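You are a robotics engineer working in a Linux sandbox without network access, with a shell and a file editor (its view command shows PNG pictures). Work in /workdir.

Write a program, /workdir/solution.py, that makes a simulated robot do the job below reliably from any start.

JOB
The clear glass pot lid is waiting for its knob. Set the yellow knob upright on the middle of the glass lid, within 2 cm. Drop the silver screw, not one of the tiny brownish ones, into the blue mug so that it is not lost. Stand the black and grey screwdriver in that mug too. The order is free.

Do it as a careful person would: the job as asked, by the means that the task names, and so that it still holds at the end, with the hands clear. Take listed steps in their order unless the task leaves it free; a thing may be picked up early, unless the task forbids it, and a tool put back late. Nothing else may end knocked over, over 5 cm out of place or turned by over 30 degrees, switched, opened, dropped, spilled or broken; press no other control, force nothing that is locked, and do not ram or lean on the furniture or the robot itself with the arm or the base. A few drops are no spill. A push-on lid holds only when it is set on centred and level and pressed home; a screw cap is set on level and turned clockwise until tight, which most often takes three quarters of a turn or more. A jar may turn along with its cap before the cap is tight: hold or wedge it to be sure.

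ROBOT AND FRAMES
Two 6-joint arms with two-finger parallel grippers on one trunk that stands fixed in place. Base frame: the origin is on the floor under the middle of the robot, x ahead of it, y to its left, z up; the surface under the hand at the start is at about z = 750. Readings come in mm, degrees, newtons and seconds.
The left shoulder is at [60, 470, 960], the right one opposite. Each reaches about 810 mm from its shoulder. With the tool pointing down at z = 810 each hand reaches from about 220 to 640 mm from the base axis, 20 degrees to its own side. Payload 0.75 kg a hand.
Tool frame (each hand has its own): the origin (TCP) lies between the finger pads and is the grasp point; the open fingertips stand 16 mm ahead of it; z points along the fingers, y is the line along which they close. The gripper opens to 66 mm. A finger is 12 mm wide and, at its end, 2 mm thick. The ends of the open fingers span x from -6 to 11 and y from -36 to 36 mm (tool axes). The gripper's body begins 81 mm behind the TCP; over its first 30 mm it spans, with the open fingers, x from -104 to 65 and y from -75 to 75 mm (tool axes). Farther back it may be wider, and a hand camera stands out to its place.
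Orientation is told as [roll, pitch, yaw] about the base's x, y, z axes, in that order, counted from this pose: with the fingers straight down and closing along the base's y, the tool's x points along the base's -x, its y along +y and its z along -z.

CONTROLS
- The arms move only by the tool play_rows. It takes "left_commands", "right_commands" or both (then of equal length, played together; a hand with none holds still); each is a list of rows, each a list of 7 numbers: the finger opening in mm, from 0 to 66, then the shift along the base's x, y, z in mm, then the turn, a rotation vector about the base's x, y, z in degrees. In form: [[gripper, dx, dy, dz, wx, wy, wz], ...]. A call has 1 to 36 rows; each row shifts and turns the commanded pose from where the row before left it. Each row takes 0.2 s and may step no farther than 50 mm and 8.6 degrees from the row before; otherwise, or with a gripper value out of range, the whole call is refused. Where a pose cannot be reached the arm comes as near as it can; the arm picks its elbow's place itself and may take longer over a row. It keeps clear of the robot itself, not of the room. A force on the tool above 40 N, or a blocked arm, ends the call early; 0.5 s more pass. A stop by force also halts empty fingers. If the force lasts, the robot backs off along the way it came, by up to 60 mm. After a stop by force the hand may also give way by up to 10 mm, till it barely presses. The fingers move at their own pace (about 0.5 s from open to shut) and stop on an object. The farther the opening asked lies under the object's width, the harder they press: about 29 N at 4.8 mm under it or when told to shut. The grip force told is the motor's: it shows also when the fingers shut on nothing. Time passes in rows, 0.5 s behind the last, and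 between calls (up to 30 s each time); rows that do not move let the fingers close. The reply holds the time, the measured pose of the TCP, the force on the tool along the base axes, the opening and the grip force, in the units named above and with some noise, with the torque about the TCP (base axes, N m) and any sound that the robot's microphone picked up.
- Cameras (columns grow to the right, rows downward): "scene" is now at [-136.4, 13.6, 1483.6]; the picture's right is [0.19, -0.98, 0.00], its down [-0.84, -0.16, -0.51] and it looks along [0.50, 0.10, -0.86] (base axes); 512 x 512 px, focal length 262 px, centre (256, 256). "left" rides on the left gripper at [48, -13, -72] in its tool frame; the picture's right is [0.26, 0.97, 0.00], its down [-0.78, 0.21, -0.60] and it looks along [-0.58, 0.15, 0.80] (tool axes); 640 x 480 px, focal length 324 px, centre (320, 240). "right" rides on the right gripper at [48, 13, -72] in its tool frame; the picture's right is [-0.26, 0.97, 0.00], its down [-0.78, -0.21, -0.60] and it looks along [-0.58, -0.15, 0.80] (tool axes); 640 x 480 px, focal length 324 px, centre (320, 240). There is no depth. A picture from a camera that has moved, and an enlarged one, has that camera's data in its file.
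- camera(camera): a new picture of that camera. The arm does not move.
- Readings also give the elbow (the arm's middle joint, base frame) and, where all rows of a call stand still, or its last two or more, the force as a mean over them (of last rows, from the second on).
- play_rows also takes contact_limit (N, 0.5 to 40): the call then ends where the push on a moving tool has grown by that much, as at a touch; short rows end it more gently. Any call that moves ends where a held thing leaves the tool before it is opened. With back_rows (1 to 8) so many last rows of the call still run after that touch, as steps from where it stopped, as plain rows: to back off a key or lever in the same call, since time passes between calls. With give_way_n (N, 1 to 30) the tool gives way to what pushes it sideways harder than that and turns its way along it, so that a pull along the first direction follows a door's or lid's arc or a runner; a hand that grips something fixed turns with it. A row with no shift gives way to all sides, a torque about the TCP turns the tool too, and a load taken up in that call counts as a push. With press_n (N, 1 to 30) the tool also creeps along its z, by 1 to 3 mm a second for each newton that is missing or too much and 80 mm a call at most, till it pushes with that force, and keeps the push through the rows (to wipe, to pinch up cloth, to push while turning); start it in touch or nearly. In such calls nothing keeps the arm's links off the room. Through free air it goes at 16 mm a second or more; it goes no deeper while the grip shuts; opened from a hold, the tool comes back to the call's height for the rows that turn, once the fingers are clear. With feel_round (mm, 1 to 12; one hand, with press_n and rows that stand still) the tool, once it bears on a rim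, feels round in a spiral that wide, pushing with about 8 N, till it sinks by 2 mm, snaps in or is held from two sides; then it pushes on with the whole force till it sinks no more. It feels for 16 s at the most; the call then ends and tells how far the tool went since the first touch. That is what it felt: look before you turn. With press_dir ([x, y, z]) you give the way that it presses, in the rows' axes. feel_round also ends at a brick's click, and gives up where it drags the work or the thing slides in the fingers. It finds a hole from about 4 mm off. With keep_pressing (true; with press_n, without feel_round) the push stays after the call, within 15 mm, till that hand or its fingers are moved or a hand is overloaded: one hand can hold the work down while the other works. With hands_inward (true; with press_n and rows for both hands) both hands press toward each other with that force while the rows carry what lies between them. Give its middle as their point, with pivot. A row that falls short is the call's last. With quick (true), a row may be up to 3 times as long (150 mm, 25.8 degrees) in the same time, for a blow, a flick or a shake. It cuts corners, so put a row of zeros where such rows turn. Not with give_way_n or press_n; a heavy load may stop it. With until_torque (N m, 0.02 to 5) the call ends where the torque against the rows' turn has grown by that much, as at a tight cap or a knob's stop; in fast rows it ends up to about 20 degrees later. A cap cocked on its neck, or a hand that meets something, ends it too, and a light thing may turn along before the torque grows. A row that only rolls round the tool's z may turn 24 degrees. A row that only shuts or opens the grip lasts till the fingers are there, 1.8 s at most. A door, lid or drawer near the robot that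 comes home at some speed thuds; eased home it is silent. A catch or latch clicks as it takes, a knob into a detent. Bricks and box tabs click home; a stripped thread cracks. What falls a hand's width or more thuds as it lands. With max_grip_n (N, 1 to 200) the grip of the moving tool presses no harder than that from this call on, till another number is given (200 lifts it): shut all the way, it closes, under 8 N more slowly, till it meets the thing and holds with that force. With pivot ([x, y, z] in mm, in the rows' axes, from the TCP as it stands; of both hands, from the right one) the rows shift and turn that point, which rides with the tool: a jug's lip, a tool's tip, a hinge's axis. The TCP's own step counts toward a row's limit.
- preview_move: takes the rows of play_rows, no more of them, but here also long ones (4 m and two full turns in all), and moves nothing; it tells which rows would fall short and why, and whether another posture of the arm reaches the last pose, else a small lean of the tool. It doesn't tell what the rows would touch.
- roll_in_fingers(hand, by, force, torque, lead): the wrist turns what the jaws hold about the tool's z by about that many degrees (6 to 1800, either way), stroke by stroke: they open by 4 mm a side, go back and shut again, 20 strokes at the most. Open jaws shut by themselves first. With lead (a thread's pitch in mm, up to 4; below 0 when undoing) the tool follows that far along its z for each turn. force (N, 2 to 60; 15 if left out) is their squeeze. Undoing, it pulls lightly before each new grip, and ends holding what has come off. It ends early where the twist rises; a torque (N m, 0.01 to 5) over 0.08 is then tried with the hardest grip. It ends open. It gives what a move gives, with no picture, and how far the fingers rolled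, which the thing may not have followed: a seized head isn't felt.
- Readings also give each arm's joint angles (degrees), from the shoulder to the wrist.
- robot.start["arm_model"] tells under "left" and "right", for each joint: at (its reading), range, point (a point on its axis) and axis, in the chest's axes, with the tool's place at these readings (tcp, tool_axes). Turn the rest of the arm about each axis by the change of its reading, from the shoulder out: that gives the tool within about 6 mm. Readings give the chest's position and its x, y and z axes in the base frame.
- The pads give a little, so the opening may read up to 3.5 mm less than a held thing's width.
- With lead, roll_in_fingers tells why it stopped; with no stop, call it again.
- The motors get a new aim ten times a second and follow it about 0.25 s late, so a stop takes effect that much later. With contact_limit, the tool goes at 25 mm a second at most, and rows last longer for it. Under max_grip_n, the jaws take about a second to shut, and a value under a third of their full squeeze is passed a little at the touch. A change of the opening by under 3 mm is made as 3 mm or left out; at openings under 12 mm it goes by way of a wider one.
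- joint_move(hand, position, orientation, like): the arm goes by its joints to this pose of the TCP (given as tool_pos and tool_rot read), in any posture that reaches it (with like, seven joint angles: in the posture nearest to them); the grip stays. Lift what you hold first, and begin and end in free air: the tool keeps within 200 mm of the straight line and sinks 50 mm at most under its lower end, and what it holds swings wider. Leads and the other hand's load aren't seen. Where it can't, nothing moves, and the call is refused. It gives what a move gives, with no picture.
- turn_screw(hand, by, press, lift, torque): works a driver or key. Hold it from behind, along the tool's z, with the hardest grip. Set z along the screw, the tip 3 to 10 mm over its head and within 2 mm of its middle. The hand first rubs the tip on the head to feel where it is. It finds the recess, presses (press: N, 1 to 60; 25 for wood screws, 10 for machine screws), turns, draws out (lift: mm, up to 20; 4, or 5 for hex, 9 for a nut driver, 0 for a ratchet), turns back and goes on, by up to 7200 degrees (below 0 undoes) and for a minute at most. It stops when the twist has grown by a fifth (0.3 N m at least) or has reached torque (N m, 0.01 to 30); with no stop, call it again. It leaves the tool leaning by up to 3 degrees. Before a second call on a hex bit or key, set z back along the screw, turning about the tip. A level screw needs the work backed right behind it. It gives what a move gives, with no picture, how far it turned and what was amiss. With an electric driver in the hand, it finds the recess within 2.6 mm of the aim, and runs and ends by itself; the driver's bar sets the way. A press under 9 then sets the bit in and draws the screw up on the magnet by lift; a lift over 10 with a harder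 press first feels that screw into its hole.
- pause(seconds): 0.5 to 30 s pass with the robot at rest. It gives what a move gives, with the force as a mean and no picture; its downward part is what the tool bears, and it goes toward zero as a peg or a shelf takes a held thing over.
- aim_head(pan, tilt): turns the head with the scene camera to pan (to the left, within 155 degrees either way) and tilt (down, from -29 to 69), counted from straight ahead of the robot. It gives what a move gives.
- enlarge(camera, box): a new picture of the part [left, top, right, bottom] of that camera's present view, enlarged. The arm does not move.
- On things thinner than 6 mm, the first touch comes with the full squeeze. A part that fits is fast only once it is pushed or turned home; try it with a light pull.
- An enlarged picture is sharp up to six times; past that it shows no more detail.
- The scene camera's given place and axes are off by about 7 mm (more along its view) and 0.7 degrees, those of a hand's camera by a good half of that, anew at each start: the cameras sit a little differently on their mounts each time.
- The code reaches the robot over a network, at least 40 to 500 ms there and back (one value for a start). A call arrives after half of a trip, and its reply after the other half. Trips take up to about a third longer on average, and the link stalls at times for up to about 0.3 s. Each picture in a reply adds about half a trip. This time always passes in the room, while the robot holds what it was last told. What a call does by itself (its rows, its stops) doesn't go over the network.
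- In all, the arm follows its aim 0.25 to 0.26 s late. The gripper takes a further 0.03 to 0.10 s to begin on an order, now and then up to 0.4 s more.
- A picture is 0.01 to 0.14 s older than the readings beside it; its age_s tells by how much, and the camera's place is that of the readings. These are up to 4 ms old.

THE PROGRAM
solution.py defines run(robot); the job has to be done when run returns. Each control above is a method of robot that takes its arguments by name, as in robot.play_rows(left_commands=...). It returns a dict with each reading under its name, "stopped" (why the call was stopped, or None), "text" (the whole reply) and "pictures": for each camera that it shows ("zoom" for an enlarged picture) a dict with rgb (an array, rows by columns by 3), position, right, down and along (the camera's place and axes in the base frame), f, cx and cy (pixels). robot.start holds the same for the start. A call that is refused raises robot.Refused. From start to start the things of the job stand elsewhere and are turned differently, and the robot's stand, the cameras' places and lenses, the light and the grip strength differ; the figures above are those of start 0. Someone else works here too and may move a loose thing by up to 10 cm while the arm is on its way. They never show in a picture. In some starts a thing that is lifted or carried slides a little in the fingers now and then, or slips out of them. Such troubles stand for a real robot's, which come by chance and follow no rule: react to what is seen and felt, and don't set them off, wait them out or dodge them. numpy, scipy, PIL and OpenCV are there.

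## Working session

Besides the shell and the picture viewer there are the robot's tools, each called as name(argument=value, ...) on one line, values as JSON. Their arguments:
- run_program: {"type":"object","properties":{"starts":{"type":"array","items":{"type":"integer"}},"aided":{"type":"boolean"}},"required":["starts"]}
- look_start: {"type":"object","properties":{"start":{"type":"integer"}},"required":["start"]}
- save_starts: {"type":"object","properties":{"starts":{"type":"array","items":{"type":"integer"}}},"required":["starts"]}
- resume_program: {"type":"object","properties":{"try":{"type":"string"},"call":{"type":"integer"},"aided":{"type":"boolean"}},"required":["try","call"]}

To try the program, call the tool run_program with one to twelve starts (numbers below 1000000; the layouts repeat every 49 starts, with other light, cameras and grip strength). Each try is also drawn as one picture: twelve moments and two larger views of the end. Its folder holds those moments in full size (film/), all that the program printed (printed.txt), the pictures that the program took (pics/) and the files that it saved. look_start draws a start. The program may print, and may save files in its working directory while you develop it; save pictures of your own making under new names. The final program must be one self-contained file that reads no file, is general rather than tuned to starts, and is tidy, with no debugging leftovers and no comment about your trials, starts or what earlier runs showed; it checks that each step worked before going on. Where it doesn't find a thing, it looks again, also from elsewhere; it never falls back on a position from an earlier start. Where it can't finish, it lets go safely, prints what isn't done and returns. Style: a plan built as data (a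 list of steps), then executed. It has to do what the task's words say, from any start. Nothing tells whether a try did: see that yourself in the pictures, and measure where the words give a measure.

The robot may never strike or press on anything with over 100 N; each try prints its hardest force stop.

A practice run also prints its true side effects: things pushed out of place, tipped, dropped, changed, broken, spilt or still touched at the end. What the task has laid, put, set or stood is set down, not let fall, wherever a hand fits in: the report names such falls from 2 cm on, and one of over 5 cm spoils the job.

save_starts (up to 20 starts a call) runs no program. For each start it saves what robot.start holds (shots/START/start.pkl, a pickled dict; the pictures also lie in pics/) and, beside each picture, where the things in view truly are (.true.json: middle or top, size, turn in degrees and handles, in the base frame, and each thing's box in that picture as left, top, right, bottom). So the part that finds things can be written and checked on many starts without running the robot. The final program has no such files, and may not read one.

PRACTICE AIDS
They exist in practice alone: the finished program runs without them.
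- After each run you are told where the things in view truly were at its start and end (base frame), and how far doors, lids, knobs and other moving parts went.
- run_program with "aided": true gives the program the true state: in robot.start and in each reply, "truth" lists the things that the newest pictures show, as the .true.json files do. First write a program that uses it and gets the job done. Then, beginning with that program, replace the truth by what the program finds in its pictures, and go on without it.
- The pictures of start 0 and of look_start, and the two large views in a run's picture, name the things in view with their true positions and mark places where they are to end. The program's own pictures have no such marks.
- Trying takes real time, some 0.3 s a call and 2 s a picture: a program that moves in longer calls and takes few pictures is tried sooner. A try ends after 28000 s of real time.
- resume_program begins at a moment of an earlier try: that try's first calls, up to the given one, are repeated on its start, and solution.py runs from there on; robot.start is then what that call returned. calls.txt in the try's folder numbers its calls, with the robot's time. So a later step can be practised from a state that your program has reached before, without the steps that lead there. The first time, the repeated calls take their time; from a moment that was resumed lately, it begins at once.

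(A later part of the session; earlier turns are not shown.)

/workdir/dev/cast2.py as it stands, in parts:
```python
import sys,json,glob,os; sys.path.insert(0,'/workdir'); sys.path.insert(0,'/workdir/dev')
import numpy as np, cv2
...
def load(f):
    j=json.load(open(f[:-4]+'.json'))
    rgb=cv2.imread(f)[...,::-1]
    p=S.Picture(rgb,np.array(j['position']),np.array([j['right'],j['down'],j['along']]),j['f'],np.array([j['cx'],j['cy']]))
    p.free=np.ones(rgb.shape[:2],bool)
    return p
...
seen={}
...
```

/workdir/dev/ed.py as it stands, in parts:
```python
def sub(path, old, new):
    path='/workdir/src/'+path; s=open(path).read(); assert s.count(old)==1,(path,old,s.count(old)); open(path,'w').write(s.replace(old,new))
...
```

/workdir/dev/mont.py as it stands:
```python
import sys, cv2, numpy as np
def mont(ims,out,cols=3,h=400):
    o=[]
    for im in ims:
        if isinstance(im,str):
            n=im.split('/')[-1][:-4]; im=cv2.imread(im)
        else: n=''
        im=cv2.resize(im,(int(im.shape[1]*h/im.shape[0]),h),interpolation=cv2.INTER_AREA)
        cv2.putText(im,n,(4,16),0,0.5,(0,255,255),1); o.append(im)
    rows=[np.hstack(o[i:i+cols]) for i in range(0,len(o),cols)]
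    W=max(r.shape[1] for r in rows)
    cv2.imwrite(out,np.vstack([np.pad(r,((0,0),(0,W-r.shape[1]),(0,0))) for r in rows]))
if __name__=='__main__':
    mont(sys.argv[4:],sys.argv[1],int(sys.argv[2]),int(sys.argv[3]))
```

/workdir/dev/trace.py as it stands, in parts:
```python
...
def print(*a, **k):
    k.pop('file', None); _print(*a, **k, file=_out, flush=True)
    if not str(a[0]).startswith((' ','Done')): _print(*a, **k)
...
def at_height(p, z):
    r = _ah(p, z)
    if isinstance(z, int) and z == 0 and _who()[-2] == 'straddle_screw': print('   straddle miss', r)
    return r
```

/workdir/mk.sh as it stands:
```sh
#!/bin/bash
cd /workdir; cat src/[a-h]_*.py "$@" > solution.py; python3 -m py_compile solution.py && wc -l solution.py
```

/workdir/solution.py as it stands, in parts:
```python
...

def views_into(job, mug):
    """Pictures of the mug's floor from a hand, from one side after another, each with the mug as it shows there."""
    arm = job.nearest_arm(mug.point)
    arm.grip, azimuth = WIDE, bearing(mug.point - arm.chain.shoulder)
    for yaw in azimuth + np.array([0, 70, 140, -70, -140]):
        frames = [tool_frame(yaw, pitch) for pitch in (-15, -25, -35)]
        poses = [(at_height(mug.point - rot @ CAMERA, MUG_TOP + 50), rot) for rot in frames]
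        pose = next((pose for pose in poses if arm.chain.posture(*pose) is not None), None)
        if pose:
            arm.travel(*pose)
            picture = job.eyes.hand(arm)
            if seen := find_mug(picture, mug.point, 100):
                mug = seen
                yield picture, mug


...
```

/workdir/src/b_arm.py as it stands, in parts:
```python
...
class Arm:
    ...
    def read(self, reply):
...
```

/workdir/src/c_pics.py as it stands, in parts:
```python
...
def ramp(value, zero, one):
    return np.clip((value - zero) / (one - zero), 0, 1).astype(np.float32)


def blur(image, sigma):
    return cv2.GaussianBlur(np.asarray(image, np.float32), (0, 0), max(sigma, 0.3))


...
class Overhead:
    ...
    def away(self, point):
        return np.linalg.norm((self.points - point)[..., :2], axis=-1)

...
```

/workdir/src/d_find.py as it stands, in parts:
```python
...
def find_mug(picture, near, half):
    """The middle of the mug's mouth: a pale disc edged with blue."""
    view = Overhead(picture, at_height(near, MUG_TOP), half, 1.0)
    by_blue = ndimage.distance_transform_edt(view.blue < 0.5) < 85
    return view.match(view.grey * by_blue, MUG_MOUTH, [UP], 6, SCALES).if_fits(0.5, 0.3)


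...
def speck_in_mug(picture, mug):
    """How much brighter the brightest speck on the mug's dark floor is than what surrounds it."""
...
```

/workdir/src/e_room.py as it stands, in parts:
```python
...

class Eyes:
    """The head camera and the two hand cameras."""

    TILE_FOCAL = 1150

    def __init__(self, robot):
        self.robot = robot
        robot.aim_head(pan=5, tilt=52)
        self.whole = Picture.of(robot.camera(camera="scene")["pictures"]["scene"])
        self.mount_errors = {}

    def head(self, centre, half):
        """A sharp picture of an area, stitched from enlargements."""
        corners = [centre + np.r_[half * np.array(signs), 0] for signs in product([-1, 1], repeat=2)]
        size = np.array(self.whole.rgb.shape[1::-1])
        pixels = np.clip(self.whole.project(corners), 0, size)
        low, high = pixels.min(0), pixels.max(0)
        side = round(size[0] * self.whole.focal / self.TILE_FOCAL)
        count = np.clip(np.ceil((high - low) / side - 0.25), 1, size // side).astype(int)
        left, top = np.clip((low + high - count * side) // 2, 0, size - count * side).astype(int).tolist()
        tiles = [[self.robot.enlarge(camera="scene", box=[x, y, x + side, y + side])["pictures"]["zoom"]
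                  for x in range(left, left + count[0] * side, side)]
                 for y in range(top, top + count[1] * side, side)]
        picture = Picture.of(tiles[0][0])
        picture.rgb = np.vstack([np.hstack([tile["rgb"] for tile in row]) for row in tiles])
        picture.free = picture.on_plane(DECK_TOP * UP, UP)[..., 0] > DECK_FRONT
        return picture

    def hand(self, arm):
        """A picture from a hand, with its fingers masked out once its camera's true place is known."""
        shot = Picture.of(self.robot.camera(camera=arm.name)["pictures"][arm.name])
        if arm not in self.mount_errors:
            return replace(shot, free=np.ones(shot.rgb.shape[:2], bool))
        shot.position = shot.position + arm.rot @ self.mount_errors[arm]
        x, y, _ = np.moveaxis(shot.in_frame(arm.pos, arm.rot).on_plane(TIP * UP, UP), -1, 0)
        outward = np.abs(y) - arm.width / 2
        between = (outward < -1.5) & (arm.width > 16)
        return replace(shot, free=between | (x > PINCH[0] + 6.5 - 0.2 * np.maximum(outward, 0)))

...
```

View /workdir/view/a.png

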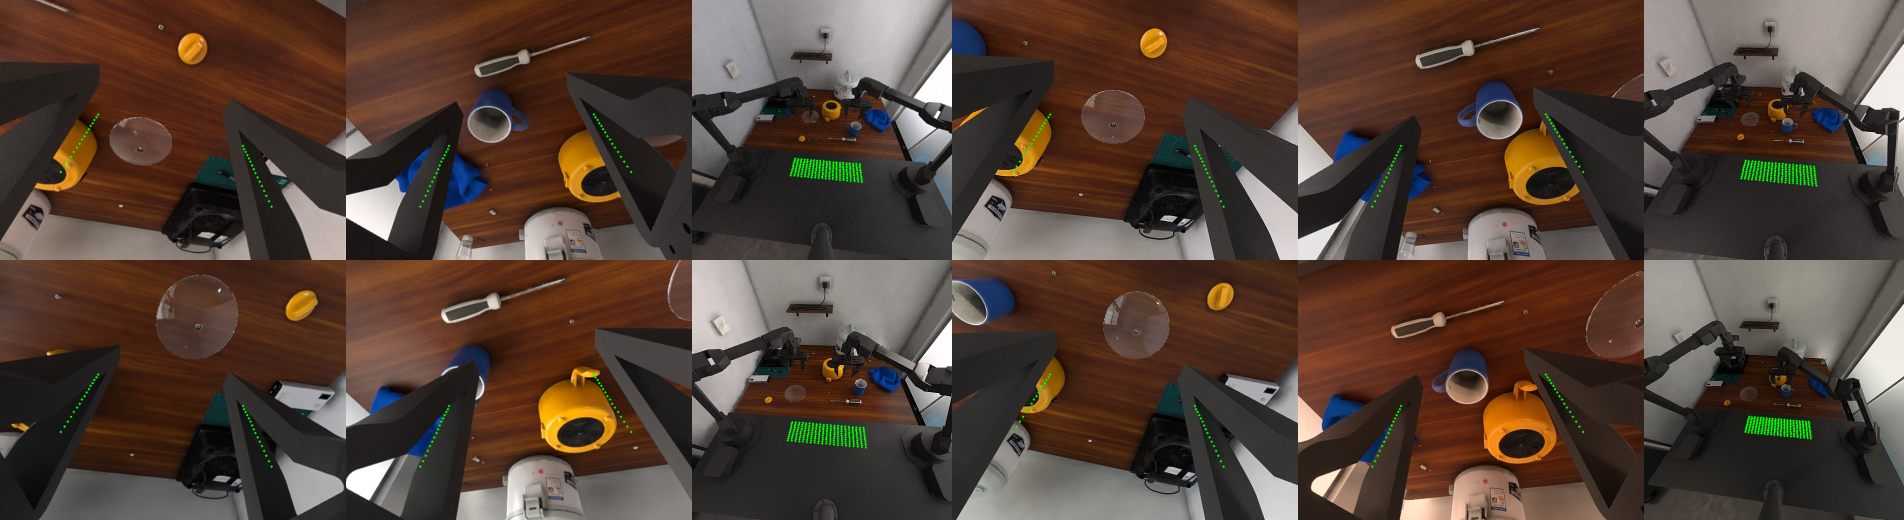

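```bash
cd /workdir && cat > dev/cast3.py <<'EOF'
from cast2 import *
def white(shot):
    light=np.log(S.blur(shot[len(shot)//2:],2)+1).reshape(-1,3)
    tints=light-light.mean(1,keepdims=True)
    tint=np.zeros(3)
    for reach in (0.4,0.3,0.2,0.1):
        tint=np.median(tints[np.linalg.norm(tints-tint,axis=1)<reach],0)
    return np.exp(-tint)
rows=[];ims=[]
for n,d in seen.items():
    row=[n]
    for cam in ('left','right','scene'):
        p=load(f'{d}/pics/000_{cam}.png')
        g=white(p.rgb)
        rgb=S.blur(p.rgb,1.5)
        if cam=='scene':
            p=load(f'{d}/pics/002_scene.png'); rgb=S.blur(p.rgb,1.5)[150:300,150:360]
        else: rgb=rgb[:200]
        bal=rgb*g
        w=(bal[...,0]-bal[...,2])/(bal[...,0]+bal[...,2]+8)
        m=(w>0.3)&(bal[...,0]<150)&(bal[...,0]>1.5*bal[...,1])
        wood=np.median(rgb[m],0)
        row+=[g.mean(),np.log(g[1]/g[0]),np.log(g[1]/g[2]),np.log(wood[0]/wood[1]),np.log(wood[2]/wood[1])]
        if (n,cam) in ((290,'right'),(40,'scene'),(291,'right'),(283,'left')) :
            ims+=[p.rgb[...,::-1].copy(),np.uint8(np.clip(p.rgb*g,0,255))[...,::-1].copy()]
    rows.append(row)
rows=np.array(rows)
np.set_printoptions(precision=2,suppress=True,linewidth=200)
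for q in (0,2,10,50,90,98,100): print(q,np.nanpercentile(rows[:,1:],q,axis=0))
for k in range(3):
    a=rows[:,1+5*k:6+5*k]
    print('std wood r,b',a[:,3].std(),a[:,4].std(),'after',(a[:,3]-a[:,1]).std(),(a[:,4]-a[:,2]).std())
    o=np.argsort(a[:,1]-a[:,2]); print(np.c_[rows[:,0],a][np.r_[o[:3],o[-3:]]])
mont(ims,'/workdir/view/a.png',4,330)
EOF
cd dev && python3 cast3.py
```

```text
0 [ 1.   -0.08 -0.12  0.52 -0.82  1.   -0.13 -0.2   0.51 -0.97  1.   -0.3  -0.1   0.38 -1.03]
2 [ 1.   -0.04 -0.1   0.58 -0.75  1.   -0.06 -0.1   0.57 -0.9   1.   -0.06 -0.08  0.63 -1.01]
10 [ 1.   -0.01 -0.08  0.62 -0.67  1.   -0.01 -0.08  0.65 -0.85  1.   -0.02 -0.06  0.68 -0.93]
50 [ 1.    0.03 -0.03  0.67 -0.57  1.    0.03 -0.04  0.69 -0.72  1.    0.03 -0.02  0.73 -0.8 ]
90 [ 1.    0.08  0.02  0.72 -0.48  1.    0.07 -0.    0.75 -0.57  1.    0.08  0.02  0.82 -0.66]
98 [ 1.    0.11  0.03  0.75 -0.44  1.    0.1   0.02  0.78 -0.5   1.    0.1   0.05  0.86 -0.57]
100 [ 1.    0.14  0.06  0.77 -0.41  1.02  0.28  0.07  0.91 -0.45  1.02  0.11  0.17  0.87 -0.4 ]
std wood r,b 0.043063479166694014 0.07433395304609393 after 0.021993183432967026 0.055052078003686736
[[283.     1.    -0.08   0.02   0.52  -0.49]
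 [285.     1.    -0.04   0.06   0.59  -0.52]
 [ 21.     1.    -0.05   0.01   0.57  -0.52]
 [ 75.     1.     0.11  -0.11   0.75  -0.75]
 [  8.     1.     0.14  -0.08   0.77  -0.67]
 [ 12.     1.     0.11  -0.12   0.77  -0.82]]
std wood r,b 0.05016411940099499 0.10442456131595516 after 0.03320481962626901 0.09649448331402757
[[291.     1.    -0.13   0.04   0.51  -0.56]
 [283.     1.    -0.1    0.02   0.52  -0.55]
 [289.     1.    -0.09   0.01   0.58  -0.74]
 [  5.     1.     0.08  -0.12   0.67  -0.72]
 [282.     1.     0.1   -0.11   0.77  -0.78]
 [290.     1.02   0.28  -0.2    0.91  -0.83]]
std wood r,b 0.06078571769839204 0.10605932570916618 after 0.03232640179132492 0.08986389497119915
[[ 40.     1.02  -0.3    0.17   0.38  -0.4 ]
 [285.     1.    -0.05   0.07   0.66  -0.68]
 [289.     1.    -0.07   0.04   0.68  -0.9 ]
 [261.     1.     0.1   -0.06   0.86  -1.02]
 [247.     1.     0.1   -0.07   0.83  -0.92]
 [257.     1.     0.1   -0.08   0.75  -0.76]]
```

View /workdir/view/a.png

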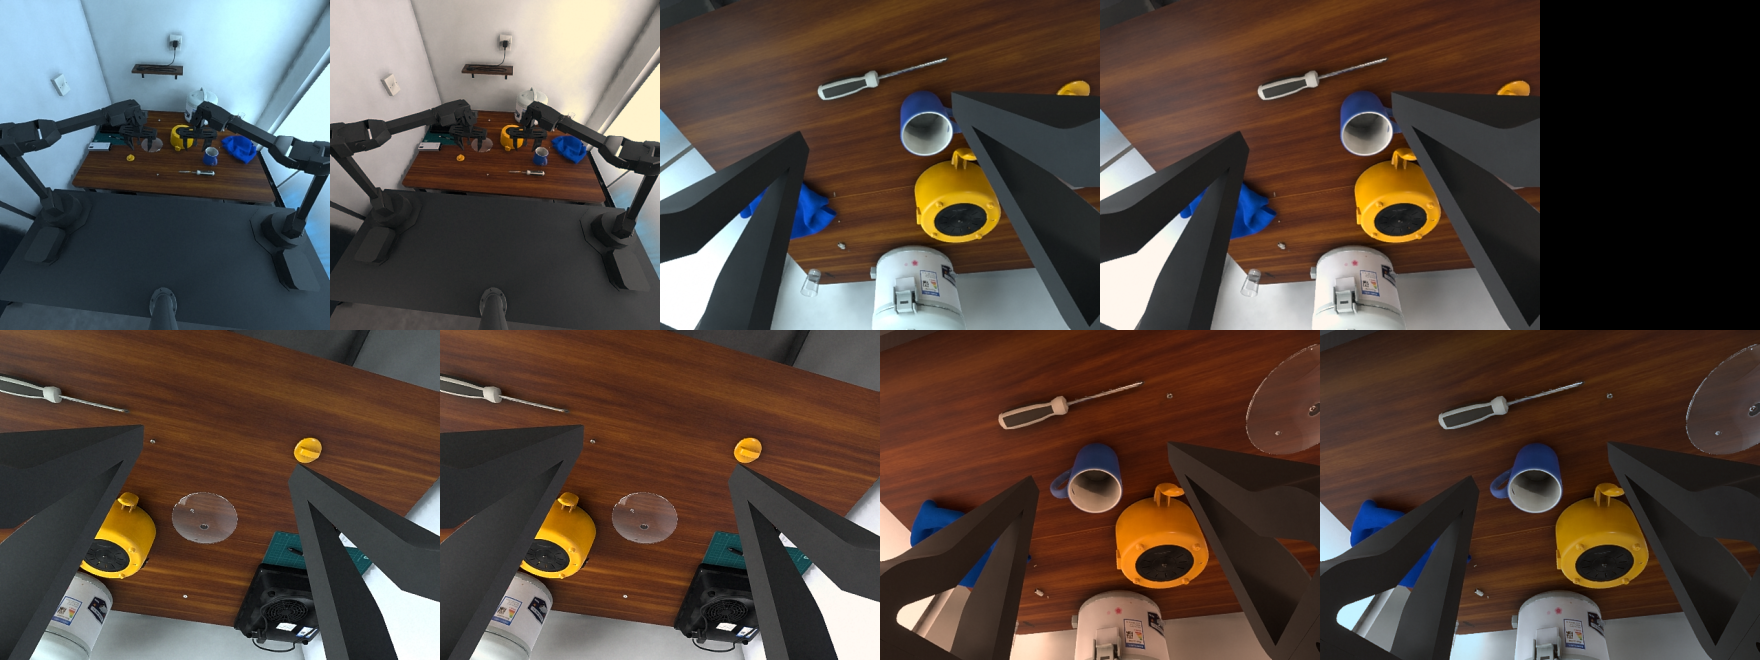

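```bash
cd /workdir && cat dev/ed.py && grep -n "class Eyes" -r src && python3 - <<'EOF'
import sys; sys.path.insert(0,'/workdir/dev')
from ed import sub
import glob
def where(text):
    return [f for f in sorted(glob.glob('/workdir/src/*.py')) if text in open(f).read()][0]
f=where('class Eyes:')
sub(f,'''class Eyes:
''','''def colour_cast(rgb):
    """A camera's cast, as the logarithm of each colour's gain.

    The commonest dark colour low in its picture is the robot's own grey, which the wood warms a little."""
    pixels = blur(rgb[len(rgb) // 2:], 2)[::4, ::4].reshape(-1, 3)
    tints = np.log(pixels[(pixels.mean(1) > 10) & (pixels.max(1) < 140)] + 1)
    tints -= tints.mean(1, keepdims=True)
    if not len(tints):
        return np.zeros(3)
    kinds, counts = np.unique(np.round(tints / 0.06), axis=0, return_counts=True)
    grey = np.median(tints[np.linalg.norm(tints - 0.06 * kinds[np.argmax(counts)], axis=1) < 0.1], 0)
    return grey - [0.03, 0, -0.03]


def without_cast(rgb, cast):
    """The picture in true colours; what is burnt out to white has no cast to take away."""
    return np.minimum(rgb * np.exp(-cast * ramp(rgb.mean(-1, keepdims=True), 255, 130)), 255).astype(np.float32)


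class Eyes:
''')
sub(f,'''        self.mount_errors = {}
''','''        self.casts = {name: colour_cast(robot.start["pictures"][name]["rgb"]) for name in ("left", "right")}
        self.casts["scene"] = colour_cast(self.whole.rgb)
        self.mount_errors = {}
''')
sub(f,'''        picture.rgb = np.vstack([np.hstack([tile["rgb"] for tile in row]) for row in tiles])
''','''        stitched = np.vstack([np.hstack([tile["rgb"] for tile in row]) for row in tiles])
        picture.rgb = without_cast(stitched, self.casts["scene"])
''')
sub(f,'''        if arm not in self.mount_errors:
            return replace(shot''','''        shot.rgb = without_cast(shot.rgb, self.casts[arm.name])
        if arm not in self.mount_errors:
            return replace(shot''')
EOF
./mk.sh
cat > dev/cast4.py <<'EOF'
from cast2 import *
rng=np.random.default_rng(0)
errs=[];casts=[]
for n,d in seen.items():
    for cam in ('left','right','scene'):
        rgb=load(f'{d}/pics/000_{cam}.png' if cam!='scene' else f'{d}/pics/002_scene.png').rgb
        c=S.colour_cast(rgb); casts.append([n,'lrs'.index(cam[0]),*c])
        for k in range(3):
            extra=rng.normal(0,0.2,3); extra-=extra.mean()
            c2=S.colour_cast(np.uint8(np.clip(rgb*np.exp(extra+rng.normal(0,.25))+rng.uniform(0,1,rgb.shape),0,255)))
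            errs.append([n,'lrs'.index(cam[0]),np.abs(c2-c-extra).max()])
errs=np.array(errs); casts=np.array(casts)
np.set_printoptions(precision=3,suppress=True,linewidth=200)
print(np.percentile(errs[:,2],[50,90,99,100])); print(errs[np.argsort(-errs[:,2])[:8]])
print(np.percentile(casts[:,2:],[0,2,50,98,100],axis=0)); print(casts[np.argsort(-np.abs(casts[:,2:]).max(1))[:8]])
EOF
cd dev && python3 cast4.py
```

```text
def sub(path, old, new):
    path='/workdir/src/'+path; s=open(path).read(); assert s.count(old)==1,(path,old,s.count(old)); open(path,'w').write(s.replace(old,new))
def between(path, a, b, new):
    path='/workdir/src/'+path; s=open(path).read(); i=s.index(a); j=s.index(b,i) if b else len(s); open(path,'w').write(s[:i]+new+s[j:])
src/e_room.py:17:class Eyes:
1397 solution.pyTraceback (most recent call last):
  File "<stdin>", line 7, in <module>
  File "/workdir/dev/ed.py", line 2, in sub
    path='/workdir/src/'+path; s=open(path).read(); assert s.count(old)==1,(path,old,s.count(old)); open(path,'w').write(s.replace(old,new))
                                 ~~~~^^^^^^
FileNotFoundError: [Errno 2] No such file or directory: '/workdir/src//workdir/src/e_room.py'
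Traceback (most recent call last):
  File "/workdir/dev/cast4.py", line 7, in <module>
    c=S.colour_cast(rgb); casts.append([n,'lrs'.index(cam[0]),*c])
      ^^^^^^^^^^^^^
AttributeError: module 'solution' has no attribute 'colour_cast'
```

save_starts(starts=[2000,2001,2002,2003,2004,2005,2006,2007,2008,2009,2010,2011,2012,2013,2014,2015,2016,2017,2018,2019])

```text
shots/2000: start.pkl, pics/000_scene.true.json, pics/000_right.true.json, pics/000_left.true.json
shots/2001: start.pkl, pics/000_scene.true.json, pics/000_right.true.json, pics/000_left.true.json
shots/2002: start.pkl, pics/000_scene.true.json, pics/000_right.true.json, pics/000_left.true.json
shots/2003: start.pkl, pics/000_scene.true.json, pics/000_right.true.json, pics/000_left.true.json
shots/2004: start.pkl, pics/000_scene.true.json, pics/000_right.true.json, pics/000_left.true.json
shots/2005: start.pkl, pics/000_scene.true.json, pics/000_right.true.json, pics/000_left.true.json
shots/2006: start.pkl, pics/000_scene.true.json, pics/000_right.true.json, pics/000_left.true.json
shots/2007: start.pkl, pics/000_scene.true.json, pics/000_right.true.json, pics/000_left.true.json
shots/2008: start.pkl, pics/000_scene.true.json, pics/000_right.true.json, pics/000_left.true.json
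shots/2009: start.pkl, pics/000_scene.true.json, pics/000_right.true.json, pics/000_left.true.json
shots/2010: start.pkl, pics/000_scene.true.json, pics/000_right.true.json, pics/000_left.true.json
shots/2011: start.pkl, pics/000_scene.true.json, pics/000_right.true.json, pics/000_left.true.json
shots/2012: start.pkl, pics/000_scene.true.json, pics/000_right.true.json, pics/000_left.true.json
shots/2013: start.pkl, pics/000_scene.true.json, pics/000_right.true.json, pics/000_left.true.json
shots/2014: start.pkl, pics/000_scene.true.json, pics/000_right.true.json, pics/000_left.true.json
shots/2015: start.pkl, pics/000_scene.true.json, pics/000_right.true.json, pics/000_left.true.json
shots/2016: start.pkl, pics/000_scene.true.json, pics/000_right.true.json, pics/000_left.true.json
shots/2017: start.pkl, pics/000_scene.true.json, pics/000_right.true.json, pics/000_left.true.json
shots/2018: start.pkl, pics/000_scene.true.json, pics/000_right.true.json, pics/000_left.true.json
shots/2019: start.pkl, pics/000_scene.true.json, pics/000_right.true.json, pics/000_left.true.json
```

```bash
cd /workdir && python3 - <<'EOF'
import sys; sys.path.insert(0,'/workdir/dev')
from ed import sub
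f='e_room.py'
sub(f,'''class Eyes:
''','''def colour_cast(rgb):
    """A camera's cast, as the logarithm of each colour's gain.

    The commonest dark colour low in its picture is the robot's own grey, which the wood warms a little."""
    pixels = blur(rgb[len(rgb) // 2:], 2)[::4, ::4].reshape(-1, 3)
    tints = np.log(pixels[(pixels.mean(1) > 10) & (pixels.max(1) < 140)] + 1)
    tints -= tints.mean(1, keepdims=True)
    if not len(tints):
        return np.zeros(3)
    kinds, counts = np.unique(np.round(tints / 0.06), axis=0, return_counts=True)
    grey = np.median(tints[np.linalg.norm(tints - 0.06 * kinds[np.argmax(counts)], axis=1) < 0.1], 0)
    return grey - [0.03, 0, -0.03]


def without_cast(rgb, cast):
    """The picture in true colours; what is burnt out to white has no cast to take away."""
    return np.minimum(rgb * np.exp(-cast * ramp(rgb.mean(-1, keepdims=True), 255, 130)), 255).astype(np.float32)


class Eyes:
''')
sub(f,'''        self.mount_errors = {}
''','''        self.casts = {name: colour_cast(robot.start["pictures"][name]["rgb"]) for name in ("left", "right")}
        self.casts["scene"] = colour_cast(self.whole.rgb)
        self.mount_errors = {}
''')
sub(f,'''        picture.rgb = np.vstack([np.hstack([tile["rgb"] for tile in row]) for row in tiles])
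''','''        stitched = np.vstack([np.hstack([tile["rgb"] for tile in row]) for row in tiles])
        picture.rgb = without_cast(stitched, self.casts["scene"])
''')
sub(f,'''        if arm not in self.mount_errors:
            return replace(shot''','''        shot.rgb = without_cast(shot.rgb, self.casts[arm.name])
        if arm not in self.mount_errors:
            return replace(shot''')
EOF
./mk.sh; cd dev && python3 cast4.py; python3 -c "
import pickle
d=pickle.load(open('/workdir/shots/2000/start.pkl','rb')); print({k:(v['rgb'].shape,v['rgb'].dtype) for k,v in d['pictures'].items()})"
```

```text
1420 solution.py
[0.006 0.014 0.047 0.089]
[[279.      1.      0.089]
 [248.      1.      0.083]
 [255.      1.      0.083]
 [252.      1.      0.081]
 [255.      1.      0.078]
 [255.      1.      0.07 ]
 [ 78.      1.      0.07 ]
 [ 78.      1.      0.069]]
[[-0.289 -0.032 -0.202]
 [-0.075 -0.021 -0.078]
 [ 0.001 -0.001  0.001]
 [ 0.075  0.021  0.076]
 [ 0.232  0.044  0.244]]
[[ 40.      2.     -0.289   0.044   0.244]
 [290.      1.      0.232  -0.027  -0.202]
 [291.      1.     -0.124   0.03    0.097]
 [283.      1.     -0.106   0.029   0.076]
 [  8.      0.      0.104  -0.019  -0.084]
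 [283.      0.     -0.097   0.02    0.076]
 [285.      2.     -0.091  -0.006   0.094]
 [289.      2.     -0.094   0.012   0.082]]
{'scene': ((512, 512, 3), dtype('uint8')), 'right': ((480, 640, 3), dtype('uint8')), 'left': ((480, 640, 3), dtype('uint8'))}
```

save_starts(starts=[2020,2021,2022,2023,2024,2025,2026,2027,2028,2029,2030,2031,2032,2033,2034,2035,2036,2037,2038,2039])

```text
shots/2020: start.pkl, pics/000_scene.true.json, pics/000_right.true.json, pics/000_left.true.json
shots/2021: start.pkl, pics/000_scene.true.json, pics/000_right.true.json, pics/000_left.true.json
shots/2022: start.pkl, pics/000_scene.true.json, pics/000_right.true.json, pics/000_left.true.json
shots/2023: start.pkl, pics/000_scene.true.json, pics/000_right.true.json, pics/000_left.true.json
shots/2024: start.pkl, pics/000_scene.true.json, pics/000_right.true.json, pics/000_left.true.json
shots/2025: start.pkl, pics/000_scene.true.json, pics/000_right.true.json, pics/000_left.true.json
shots/2026: start.pkl, pics/000_scene.true.json, pics/000_right.true.json, pics/000_left.true.json
shots/2027: start.pkl, pics/000_scene.true.json, pics/000_right.true.json, pics/000_left.true.json
shots/2028: start.pkl, pics/000_scene.true.json, pics/000_right.true.json, pics/000_left.true.json
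shots/2029: start.pkl, pics/000_scene.true.json, pics/000_right.true.json, pics/000_left.true.json
shots/2030: start.pkl, pics/000_scene.true.json, pics/000_right.true.json, pics/000_left.true.json
shots/2031: start.pkl, pics/000_scene.true.json, pics/000_right.true.json, pics/000_left.true.json
shots/2032: start.pkl, pics/000_scene.true.json, pics/000_right.true.json, pics/000_left.true.json
shots/2033: start.pkl, pics/000_scene.true.json, pics/000_right.true.json, pics/000_left.true.json
shots/2034: start.pkl, pics/000_scene.true.json, pics/000_right.true.json, pics/000_left.true.json
shots/2035: start.pkl, pics/000_scene.true.json, pics/000_right.true.json, pics/000_left.true.json
shots/2036: start.pkl, pics/000_scene.true.json, pics/000_right.true.json, pics/000_left.true.json
shots/2037: start.pkl, pics/000_scene.true.json, pics/000_right.true.json, pics/000_left.true.json
shots/2038: start.pkl, pics/000_scene.true.json, pics/000_right.true.json, pics/000_left.true.json
shots/2039: start.pkl, pics/000_scene.true.json, pics/000_right.true.json, pics/000_left.true.json
```

save_starts(starts=[2040,2041,2042,2043,2044,2045,2046,2047,2048,2049,2050,2051,2052,2053,2054,2055,2056,2057,2058,2059])

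```text
shots/2040: start.pkl, pics/000_scene.true.json, pics/000_right.true.json, pics/000_left.true.json
shots/2041: start.pkl, pics/000_scene.true.json, pics/000_right.true.json, pics/000_left.true.json
shots/2042: start.pkl, pics/000_scene.true.json, pics/000_right.true.json, pics/000_left.true.json
shots/2043: start.pkl, pics/000_scene.true.json, pics/000_right.true.json, pics/000_left.true.json
shots/2044: start.pkl, pics/000_scene.true.json, pics/000_right.true.json, pics/000_left.true.json
shots/2045: start.pkl, pics/000_scene.true.json, pics/000_right.true.json, pics/000_left.true.json
shots/2046: start.pkl, pics/000_scene.true.json, pics/000_right.true.json, pics/000_left.true.json
shots/2047: start.pkl, pics/000_scene.true.json, pics/000_right.true.json, pics/000_left.true.json
shots/2048: start.pkl, pics/000_scene.true.json, pics/000_right.true.json, pics/000_left.true.json
shots/2049: start.pkl, pics/000_scene.true.json, pics/000_right.true.json, pics/000_left.true.json
shots/2050: start.pkl, pics/000_scene.true.json, pics/000_right.true.json, pics/000_left.true.json
shots/2051: start.pkl, pics/000_scene.true.json, pics/000_right.true.json, pics/000_left.true.json
shots/2052: start.pkl, pics/000_scene.true.json, pics/000_right.true.json, pics/000_left.true.json
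shots/2053: start.pkl, pics/000_scene.true.json, pics/000_right.true.json, pics/000_left.true.json
shots/2054: start.pkl, pics/000_scene.true.json, pics/000_right.true.json, pics/000_left.true.json
shots/2055: start.pkl, pics/000_scene.true.json, pics/000_right.true.json, pics/000_left.true.json
shots/2056: start.pkl, pics/000_scene.true.json, pics/000_right.true.json, pics/000_left.true.json
shots/2057: start.pkl, pics/000_scene.true.json, pics/000_right.true.json, pics/000_left.true.json
shots/2058: start.pkl, pics/000_scene.true.json, pics/000_right.true.json, pics/000_left.true.json
shots/2059: start.pkl, pics/000_scene.true.json, pics/000_right.true.json, pics/000_left.true.json
```

save_starts(starts=[2060,2061,2062,2063,2064,2065,2066,2067,2068,2069,2070,2071,2072,2073,2074,2075,2076,2077,2078,2079])

```text
shots/2060: start.pkl, pics/000_scene.true.json, pics/000_right.true.json, pics/000_left.true.json
shots/2061: start.pkl, pics/000_scene.true.json, pics/000_right.true.json, pics/000_left.true.json
shots/2062: start.pkl, pics/000_scene.true.json, pics/000_right.true.json, pics/000_left.true.json
shots/2063: start.pkl, pics/000_scene.true.json, pics/000_right.true.json, pics/000_left.true.json
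shots/2064: start.pkl, pics/000_scene.true.json, pics/000_right.true.json, pics/000_left.true.json
shots/2065: start.pkl, pics/000_scene.true.json, pics/000_right.true.json, pics/000_left.true.json
shots/2066: start.pkl, pics/000_scene.true.json, pics/000_right.true.json, pics/000_left.true.json
shots/2067: start.pkl, pics/000_scene.true.json, pics/000_right.true.json, pics/000_left.true.json
shots/2068: start.pkl, pics/000_scene.true.json, pics/000_right.true.json, pics/000_left.true.json
shots/2069: start.pkl, pics/000_scene.true.json, pics/000_right.true.json, pics/000_left.true.json
shots/2070: start.pkl, pics/000_scene.true.json, pics/000_right.true.json, pics/000_left.true.json
shots/2071: start.pkl, pics/000_scene.true.json, pics/000_right.true.json, pics/000_left.true.json
shots/2072: start.pkl, pics/000_scene.true.json, pics/000_right.true.json, pics/000_left.true.json
shots/2073: start.pkl, pics/000_scene.true.json, pics/000_right.true.json, pics/000_left.true.json
shots/2074: start.pkl, pics/000_scene.true.json, pics/000_right.true.json, pics/000_left.true.json
shots/2075: start.pkl, pics/000_scene.true.json, pics/000_right.true.json, pics/000_left.true.json
shots/2076: start.pkl, pics/000_scene.true.json, pics/000_right.true.json, pics/000_left.true.json
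shots/2077: start.pkl, pics/000_scene.true.json, pics/000_right.true.json, pics/000_left.true.json
shots/2078: start.pkl, pics/000_scene.true.json, pics/000_right.true.json, pics/000_left.true.json
shots/2079: start.pkl, pics/000_scene.true.json, pics/000_right.true.json, pics/000_left.true.json
```

save_starts(starts=[2080,2081,2082,2083,2084,2085,2086,2087,2088,2089,2090,2091,2092,2093,2094,2095,2096,2097,2098,2099])

```text
shots/2080: start.pkl, pics/000_scene.true.json, pics/000_right.true.json, pics/000_left.true.json
shots/2081: start.pkl, pics/000_scene.true.json, pics/000_right.true.json, pics/000_left.true.json
shots/2082: start.pkl, pics/000_scene.true.json, pics/000_right.true.json, pics/000_left.true.json
shots/2083: start.pkl, pics/000_scene.true.json, pics/000_right.true.json, pics/000_left.true.json
shots/2084: start.pkl, pics/000_scene.true.json, pics/000_right.true.json, pics/000_left.true.json
shots/2085: start.pkl, pics/000_scene.true.json, pics/000_right.true.json, pics/000_left.true.json
shots/2086: start.pkl, pics/000_scene.true.json, pics/000_right.true.json, pics/000_left.true.json
shots/2087: start.pkl, pics/000_scene.true.json, pics/000_right.true.json, pics/000_left.true.json
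shots/2088: start.pkl, pics/000_scene.true.json, pics/000_right.true.json, pics/000_left.true.json
shots/2089: start.pkl, pics/000_scene.true.json, pics/000_right.true.json, pics/000_left.true.json
shots/2090: start.pkl, pics/000_scene.true.json, pics/000_right.true.json, pics/000_left.true.json
shots/2091: start.pkl, pics/000_scene.true.json, pics/000_right.true.json, pics/000_left.true.json
shots/2092: start.pkl, pics/000_scene.true.json, pics/000_right.true.json, pics/000_left.true.json
shots/2093: start.pkl, pics/000_scene.true.json, pics/000_right.true.json, pics/000_left.true.json
shots/2094: start.pkl, pics/000_scene.true.json, pics/000_right.true.json, pics/000_left.true.json
shots/2095: start.pkl, pics/000_scene.true.json, pics/000_right.true.json, pics/000_left.true.json
shots/2096: start.pkl, pics/000_scene.true.json, pics/000_right.true.json, pics/000_left.true.json
shots/2097: start.pkl, pics/000_scene.true.json, pics/000_right.true.json, pics/000_left.true.json
shots/2098: start.pkl, pics/000_scene.true.json, pics/000_right.true.json, pics/000_left.true.json
shots/2099: start.pkl, pics/000_scene.true.json, pics/000_right.true.json, pics/000_left.true.json
```

save_starts(starts=[2100,2101,2102,2103,2104,2105,2106,2107,2108,2109,2110,2111,2112,2113,2114,2115,2116,2117,2118,2119])

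```text
shots/2100: start.pkl, pics/000_scene.true.json, pics/000_right.true.json, pics/000_left.true.json
shots/2101: start.pkl, pics/000_scene.true.json, pics/000_right.true.json, pics/000_left.true.json
shots/2102: start.pkl, pics/000_scene.true.json, pics/000_right.true.json, pics/000_left.true.json
shots/2103: start.pkl, pics/000_scene.true.json, pics/000_right.true.json, pics/000_left.true.json
shots/2104: start.pkl, pics/000_scene.true.json, pics/000_right.true.json, pics/000_left.true.json
shots/2105: start.pkl, pics/000_scene.true.json, pics/000_right.true.json, pics/000_left.true.json
shots/2106: start.pkl, pics/000_scene.true.json, pics/000_right.true.json, pics/000_left.true.json
shots/2107: start.pkl, pics/000_scene.true.json, pics/000_right.true.json, pics/000_left.true.json
shots/2108: start.pkl, pics/000_scene.true.json, pics/000_right.true.json, pics/000_left.true.json
shots/2109: start.pkl, pics/000_scene.true.json, pics/000_right.true.json, pics/000_left.true.json
shots/2110: start.pkl, pics/000_scene.true.json, pics/000_right.true.json, pics/000_left.true.json
shots/2111: start.pkl, pics/000_scene.true.json, pics/000_right.true.json, pics/000_left.true.json
shots/2112: start.pkl, pics/000_scene.true.json, pics/000_right.true.json, pics/000_left.true.json
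shots/2113: start.pkl, pics/000_scene.true.json, pics/000_right.true.json, pics/000_left.true.json
shots/2114: start.pkl, pics/000_scene.true.json, pics/000_right.true.json, pics/000_left.true.json
shots/2115: start.pkl, pics/000_scene.true.json, pics/000_right.true.json, pics/000_left.true.json
shots/2116: start.pkl, pics/000_scene.true.json, pics/000_right.true.json, pics/000_left.true.json
shots/2117: start.pkl, pics/000_scene.true.json, pics/000_right.true.json, pics/000_left.true.json
shots/2118: start.pkl, pics/000_scene.true.json, pics/000_right.true.json, pics/000_left.true.json
shots/2119: start.pkl, pics/000_scene.true.json, pics/000_right.true.json, pics/000_left.true.json
```

save_starts(starts=[2120,2121,2122,2123,2124,2125,2126,2127,2128,2129,2130,2131,2132,2133,2134,2135,2136,2137,2138,2139])

```text
shots/2120: start.pkl, pics/000_scene.true.json, pics/000_right.true.json, pics/000_left.true.json
shots/2121: start.pkl, pics/000_scene.true.json, pics/000_right.true.json, pics/000_left.true.json
shots/2122: start.pkl, pics/000_scene.true.json, pics/000_right.true.json, pics/000_left.true.json
shots/2123: start.pkl, pics/000_scene.true.json, pics/000_right.true.json, pics/000_left.true.json
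shots/2124: start.pkl, pics/000_scene.true.json, pics/000_right.true.json, pics/000_left.true.json
shots/2125: start.pkl, pics/000_scene.true.json, pics/000_right.true.json, pics/000_left.true.json
shots/2126: start.pkl, pics/000_scene.true.json, pics/000_right.true.json, pics/000_left.true.json
shots/2127: start.pkl, pics/000_scene.true.json, pics/000_right.true.json, pics/000_left.true.json
shots/2128: start.pkl, pics/000_scene.true.json, pics/000_right.true.json, pics/000_left.true.json
shots/2129: start.pkl, pics/000_scene.true.json, pics/000_right.true.json, pics/000_left.true.json
shots/2130: start.pkl, pics/000_scene.true.json, pics/000_right.true.json, pics/000_left.true.json
shots/2131: start.pkl, pics/000_scene.true.json, pics/000_right.true.json, pics/000_left.true.json
shots/2132: start.pkl, pics/000_scene.true.json, pics/000_right.true.json, pics/000_left.true.json
shots/2133: start.pkl, pics/000_scene.true.json, pics/000_right.true.json, pics/000_left.true.json
shots/2134: start.pkl, pics/000_scene.true.json, pics/000_right.true.json, pics/000_left.true.json
shots/2135: start.pkl, pics/000_scene.true.json, pics/000_right.true.json, pics/000_left.true.json
shots/2136: start.pkl, pics/000_scene.true.json, pics/000_right.true.json, pics/000_left.true.json
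shots/2137: start.pkl, pics/000_scene.true.json, pics/000_right.true.json, pics/000_left.true.json
shots/2138: start.pkl, pics/000_scene.true.json, pics/000_right.true.json, pics/000_left.true.json
shots/2139: start.pkl, pics/000_scene.true.json, pics/000_right.true.json, pics/000_left.true.json
```

save_starts(starts=[2140,2141,2142,2143,2144,2145,2146,2147,2148,2149,2150,2151,2152,2153,2154,2155,2156,2157,2158,2159])

```text
shots/2140: start.pkl, pics/000_scene.true.json, pics/000_right.true.json, pics/000_left.true.json
shots/2141: start.pkl, pics/000_scene.true.json, pics/000_right.true.json, pics/000_left.true.json
shots/2142: start.pkl, pics/000_scene.true.json, pics/000_right.true.json, pics/000_left.true.json
shots/2143: start.pkl, pics/000_scene.true.json, pics/000_right.true.json, pics/000_left.true.json
shots/2144: start.pkl, pics/000_scene.true.json, pics/000_right.true.json, pics/000_left.true.json
shots/2145: start.pkl, pics/000_scene.true.json, pics/000_right.true.json, pics/000_left.true.json
shots/2146: start.pkl, pics/000_scene.true.json, pics/000_right.true.json, pics/000_left.true.json
shots/2147: start.pkl, pics/000_scene.true.json, pics/000_right.true.json, pics/000_left.true.json
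shots/2148: start.pkl, pics/000_scene.true.json, pics/000_right.true.json, pics/000_left.true.json
shots/2149: start.pkl, pics/000_scene.true.json, pics/000_right.true.json, pics/000_left.true.json
shots/2150: start.pkl, pics/000_scene.true.json, pics/000_right.true.json, pics/000_left.true.json
shots/2151: start.pkl, pics/000_scene.true.json, pics/000_right.true.json, pics/000_left.true.json
shots/2152: start.pkl, pics/000_scene.true.json, pics/000_right.true.json, pics/000_left.true.json
shots/2153: start.pkl, pics/000_scene.true.json, pics/000_right.true.json, pics/000_left.true.json
shots/2154: start.pkl, pics/000_scene.true.json, pics/000_right.true.json, pics/000_left.true.json
shots/2155: start.pkl, pics/000_scene.true.json, pics/000_right.true.json, pics/000_left.true.json
shots/2156: start.pkl, pics/000_scene.true.json, pics/000_right.true.json, pics/000_left.true.json
shots/2157: start.pkl, pics/000_scene.true.json, pics/000_right.true.json, pics/000_left.true.json
shots/2158: start.pkl, pics/000_scene.true.json, pics/000_right.true.json, pics/000_left.true.json
shots/2159: start.pkl, pics/000_scene.true.json, pics/000_right.true.json, pics/000_left.true.json
```

```bash
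cd /workdir/dev && cat > cast5.py <<'EOF'
from cast2 import *
import pickle
def stats(rgb,cam):
    c=S.colour_cast(rgb); f=S.without_cast(rgb,c); b=S.blur(f,1.5)
    w=(b[...,0]-b[...,2])/(b[...,0]+b[...,2]+8)
    m=(w>0.3)&(b[...,0]>1.5*b[...,1])
    g=rgb.astype(np.float32).mean(-1)
    hp=g-S.blur(g,1.0); dark=(b.mean(-1)<80)&(np.abs(w)<0.12)
    noise=np.median(np.abs(hp[dark]))*1.48
    g1=np.hypot(*np.gradient(S.blur(g,0.5))); g2=np.hypot(*np.gradient(S.blur(g,2.5)))
    sharp=np.percentile(g1,99.5)/np.percentile(g2,99.5)
    return [c[0]-c[2],c[1],np.median(b[...,0][m]),np.median(w[m]),noise,sharp]
rows=[]
src={n:d for n,d in seen.items()}; src.update({n:f'/workdir/shots/{n}' for n in range(2000,2160)})
for n,d in src.items():
    for k,cam in enumerate(('left','right','scene')):
        rows.append([n,k]+stats(cv2.imread(f'{d}/pics/000_{cam}.png')[...,::-1],cam))
rows=np.array(rows); np.save('cast.npy',rows)
np.set_printoptions(precision=2,suppress=True,linewidth=200)
names='cast green woodR woodW noise sharp'.split()
for kind,sel in (('hand',rows[:,1]<2),('head',rows[:,1]==2)):
    a=rows[sel]; print(kind); print(np.percentile(a[:,2:],[0,2,50,98,100],axis=0))
    for j,nm in enumerate(names):
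        o=np.argsort(a[:,2+j]); fmt=lambda r:f"{int(r[0])}{'lrs'[int(r[1])]}:{r[2+j]:.2f}"
        print(nm,' '.join(fmt(r) for r in a[o[:5]]),'...',' '.join(fmt(r) for r in a[o[-5:]]))
EOF
python3 cast5.py
```

```text
hand
[[ -0.23  -0.03  47.6    0.45   0.48   1.66]
 [ -0.14  -0.02  60.39   0.47   0.53   1.93]
 [  0.02  -0.    77.     0.52   0.96   2.53]
 [  0.17   0.02  97.92   0.58   1.9    3.33]
 [  0.43   0.03 133.33   0.62   1.98   3.47]]
cast 2109r:-0.23 291r:-0.22 2121l:-0.20 2106l:-0.20 283r:-0.18 ... 2009r:0.20 2145l:0.21 2127r:0.27 2156l:0.27 290r:0.43
green 2031l:-0.03 11l:-0.03 2145l:-0.03 2153r:-0.03 290r:-0.03 ... 2052r:0.03 2008l:0.03 2013r:0.03 283r:0.03 291r:0.03
woodR 2081r:47.60 2110r:48.95 2103r:50.57 115l:52.75 273r:55.56 ... 250l:99.99 270l:100.02 0l:100.11 2128r:104.19 2065r:133.33
woodW 2026r:0.45 2118r:0.46 2158r:0.46 113r:0.46 2001l:0.46 ... 248r:0.59 265r:0.59 2034r:0.59 71r:0.60 2110r:0.62
noise 283r:0.48 2003r:0.50 2053r:0.50 2078r:0.50 292l:0.51 ... 2001l:1.93 78l:1.93 64l:1.96 2037l:1.98 2157l:1.98
sharp 18r:1.66 284l:1.79 273r:1.81 42r:1.82 274l:1.85 ... 2091l:3.43 8l:3.44 2158r:3.45 2059r:3.47 257l:3.47
head
[[-0.53 -0.03 36.73  0.49  0.57  2.22]
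 [-0.17 -0.02 43.38  0.5   0.58  2.37]
 [-0.02 -0.   59.29  0.56  1.04  2.95]
 [ 0.16  0.02 80.48  0.6   1.96  3.58]
 [ 0.26  0.04 82.47  0.61  2.05  3.71]]
cast 40s:-0.53 2046s:-0.21 2143s:-0.20 2091s:-0.19 285s:-0.18 ... 2082s:0.17 2156s:0.18 2145s:0.20 2083s:0.20 2070s:0.26
green 248s:-0.03 2078s:-0.02 50s:-0.02 2070s:-0.02 2099s:-0.02 ... 283s:0.02 282s:0.02 2046s:0.02 2092s:0.03 40s:0.04
woodR 2112s:36.73 2120s:37.22 2076s:37.59 2081s:40.82 2070s:42.22 ... 187s:81.32 31s:81.92 262s:81.99 252s:82.15 71s:82.47
woodW 274s:0.49 2106s:0.49 2031s:0.50 2079s:0.50 2101s:0.50 ... 44s:0.60 2098s:0.60 2110s:0.61 17s:0.61 2096s:0.61
noise 2060s:0.57 2106s:0.57 0s:0.57 2142s:0.58 2045s:0.58 ... 2140s:1.98 2062s:1.98 273s:2.01 2077s:2.02 63s:2.05
sharp 2076s:2.22 406s:2.23 2047s:2.31 24s:2.32 2096s:2.33 ... 2024s:3.59 64s:3.60 2152s:3.61 77s:3.67 2074s:3.71
```

```bash
cd /workdir/dev && cat > cast6.py <<'EOF'
from cast2 import *
out=[]
for d in sorted(glob.glob('/workdir/runs/04[2-5]_start*')):
    fs=sorted(glob.glob(f'{d}/pics/*.png'),key=lambda f:int(f.split('/')[-1].split('_')[0]))
    casts={c:S.colour_cast(load(f'{d}/pics/000_{c}.png').rgb) for c in ('left','right')}
    for i,f in enumerate(fs):
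        cam=f.split('_')[-1][:-4]
        if cam not in casts or i<4 or i+1==len(fs): continue
        j=json.load(open(f[:-4]+'.json'))
        if j['along'][2]<-0.9 and 925<j['position'][2]<1000 and ('zoom' in fs[i-1] or '290' in d) and ('zoom' in fs[i+1] or '290' in d):
            p=load(f); res=[]
            for bal in (0,1):
                if bal: p.rgb=S.without_cast(p.rgb,casts[cam])
                m=S.find_mug(p,S.at_height(p.position,S.MUG_TOP),100)
                res.append(m and (round(m.score,2),round(m.in_view,2),round(S.speck_in_mug(p,m),2)))
            if any(res): print(d[-12:],f.split('/')[-1][:-4],*res)
EOF
python3 cast6.py
```

```text
044_start268 197_right (0.83, 0.94, 0.28) (0.84, 0.94, 0.28)
044_start269 238_right (0.87, 1.0, 0.28) (0.86, 1.0, 0.28)
044_start270 204_right (0.68, 0.97, 0.25) (0.73, 0.97, 0.25)
044_start271 266_right (0.72, 0.96, 0.22) (0.72, 0.97, 0.22)
044_start272 314_right (0.96, 1.0, 0.28) (0.96, 1.0, 0.28)
044_start273 252_right (0.82, 1.0, 0.3) (0.81, 1.0, 0.3)
044_start274 318_right (0.68, 0.76, 0.29) (0.69, 0.77, 0.29)
044_start275 270_right (0.9, 1.0, 0.37) (0.9, 1.0, 0.37)
044_start276 280_right (0.75, 0.78, 0.32) (0.73, 0.78, 0.32)
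044_start277 275_right (0.68, 0.77, 0.31) (0.7, 0.77, 0.32)
044_start278 290_right (0.94, 1.0, 0.34) (0.94, 1.0, 0.34)
044_start279 257_right (0.91, 0.99, 0.39) (0.91, 0.99, 0.39)
045_start280 244_right (0.88, 1.0, 0.3) (0.87, 1.0, 0.3)
045_start281 174_right (0.85, 0.96, 0.31) (0.85, 0.96, 0.31)
045_start282 268_right (0.57, 0.63, 0.19) (0.57, 0.64, 0.18)
045_start283 293_right (0.85, 1.0, 0.18) (0.88, 1.0, 0.19)
045_start284 281_right (0.72, 0.8, 0.44) (0.72, 0.8, 0.44)
045_start285 266_right (0.69, 0.79, 0.29) (0.7, 0.77, 0.29)
045_start286 199_right (0.8, 1.0, 0.32) (0.79, 1.0, 0.32)
045_start287 184_right (0.66, 0.82, 0.24) (0.63, 0.84, 0.24)
045_start289 226_right (0.65, 0.79, 0.44) (0.69, 0.79, 0.44)
045_start290 211_right None (0.94, 1.0, 0.36)
045_start290 213_right None (0.92, 0.99, 0.29)
045_start290 217_right (0.2, 0.38, 0.53) (0.88, 0.99, 0.38)
045_start290 286_right None (0.93, 1.0, 0.39)
045_start290 289_right None (0.92, 0.99, 0.28)
045_start290 292_right (0.2, 0.38, 0.89) (0.87, 0.98, 0.38)
045_start292 244_right (0.91, 1.0, 0.3) (0.9, 1.0, 0.3)
```

```bash
cd /workdir && python3 - <<'EOF'
import sys,glob,os; sys.path.insert(0,'/workdir/dev')
from ed import sub
f=[os.path.basename(f) for f in glob.glob('/workdir/src/*.py') if 'def views_into' in open(f).read()][0]
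sub(f,'''            if seen := find_mug(picture, mug.point, 100):
''','''            if (seen := find_mug(picture, mug.point, 100)) and seen.score > 0.45:
''')
EOF
./mk.sh; awk 'length>120' solution.py | wc -l
```

```text
1420 solution.py
0
```

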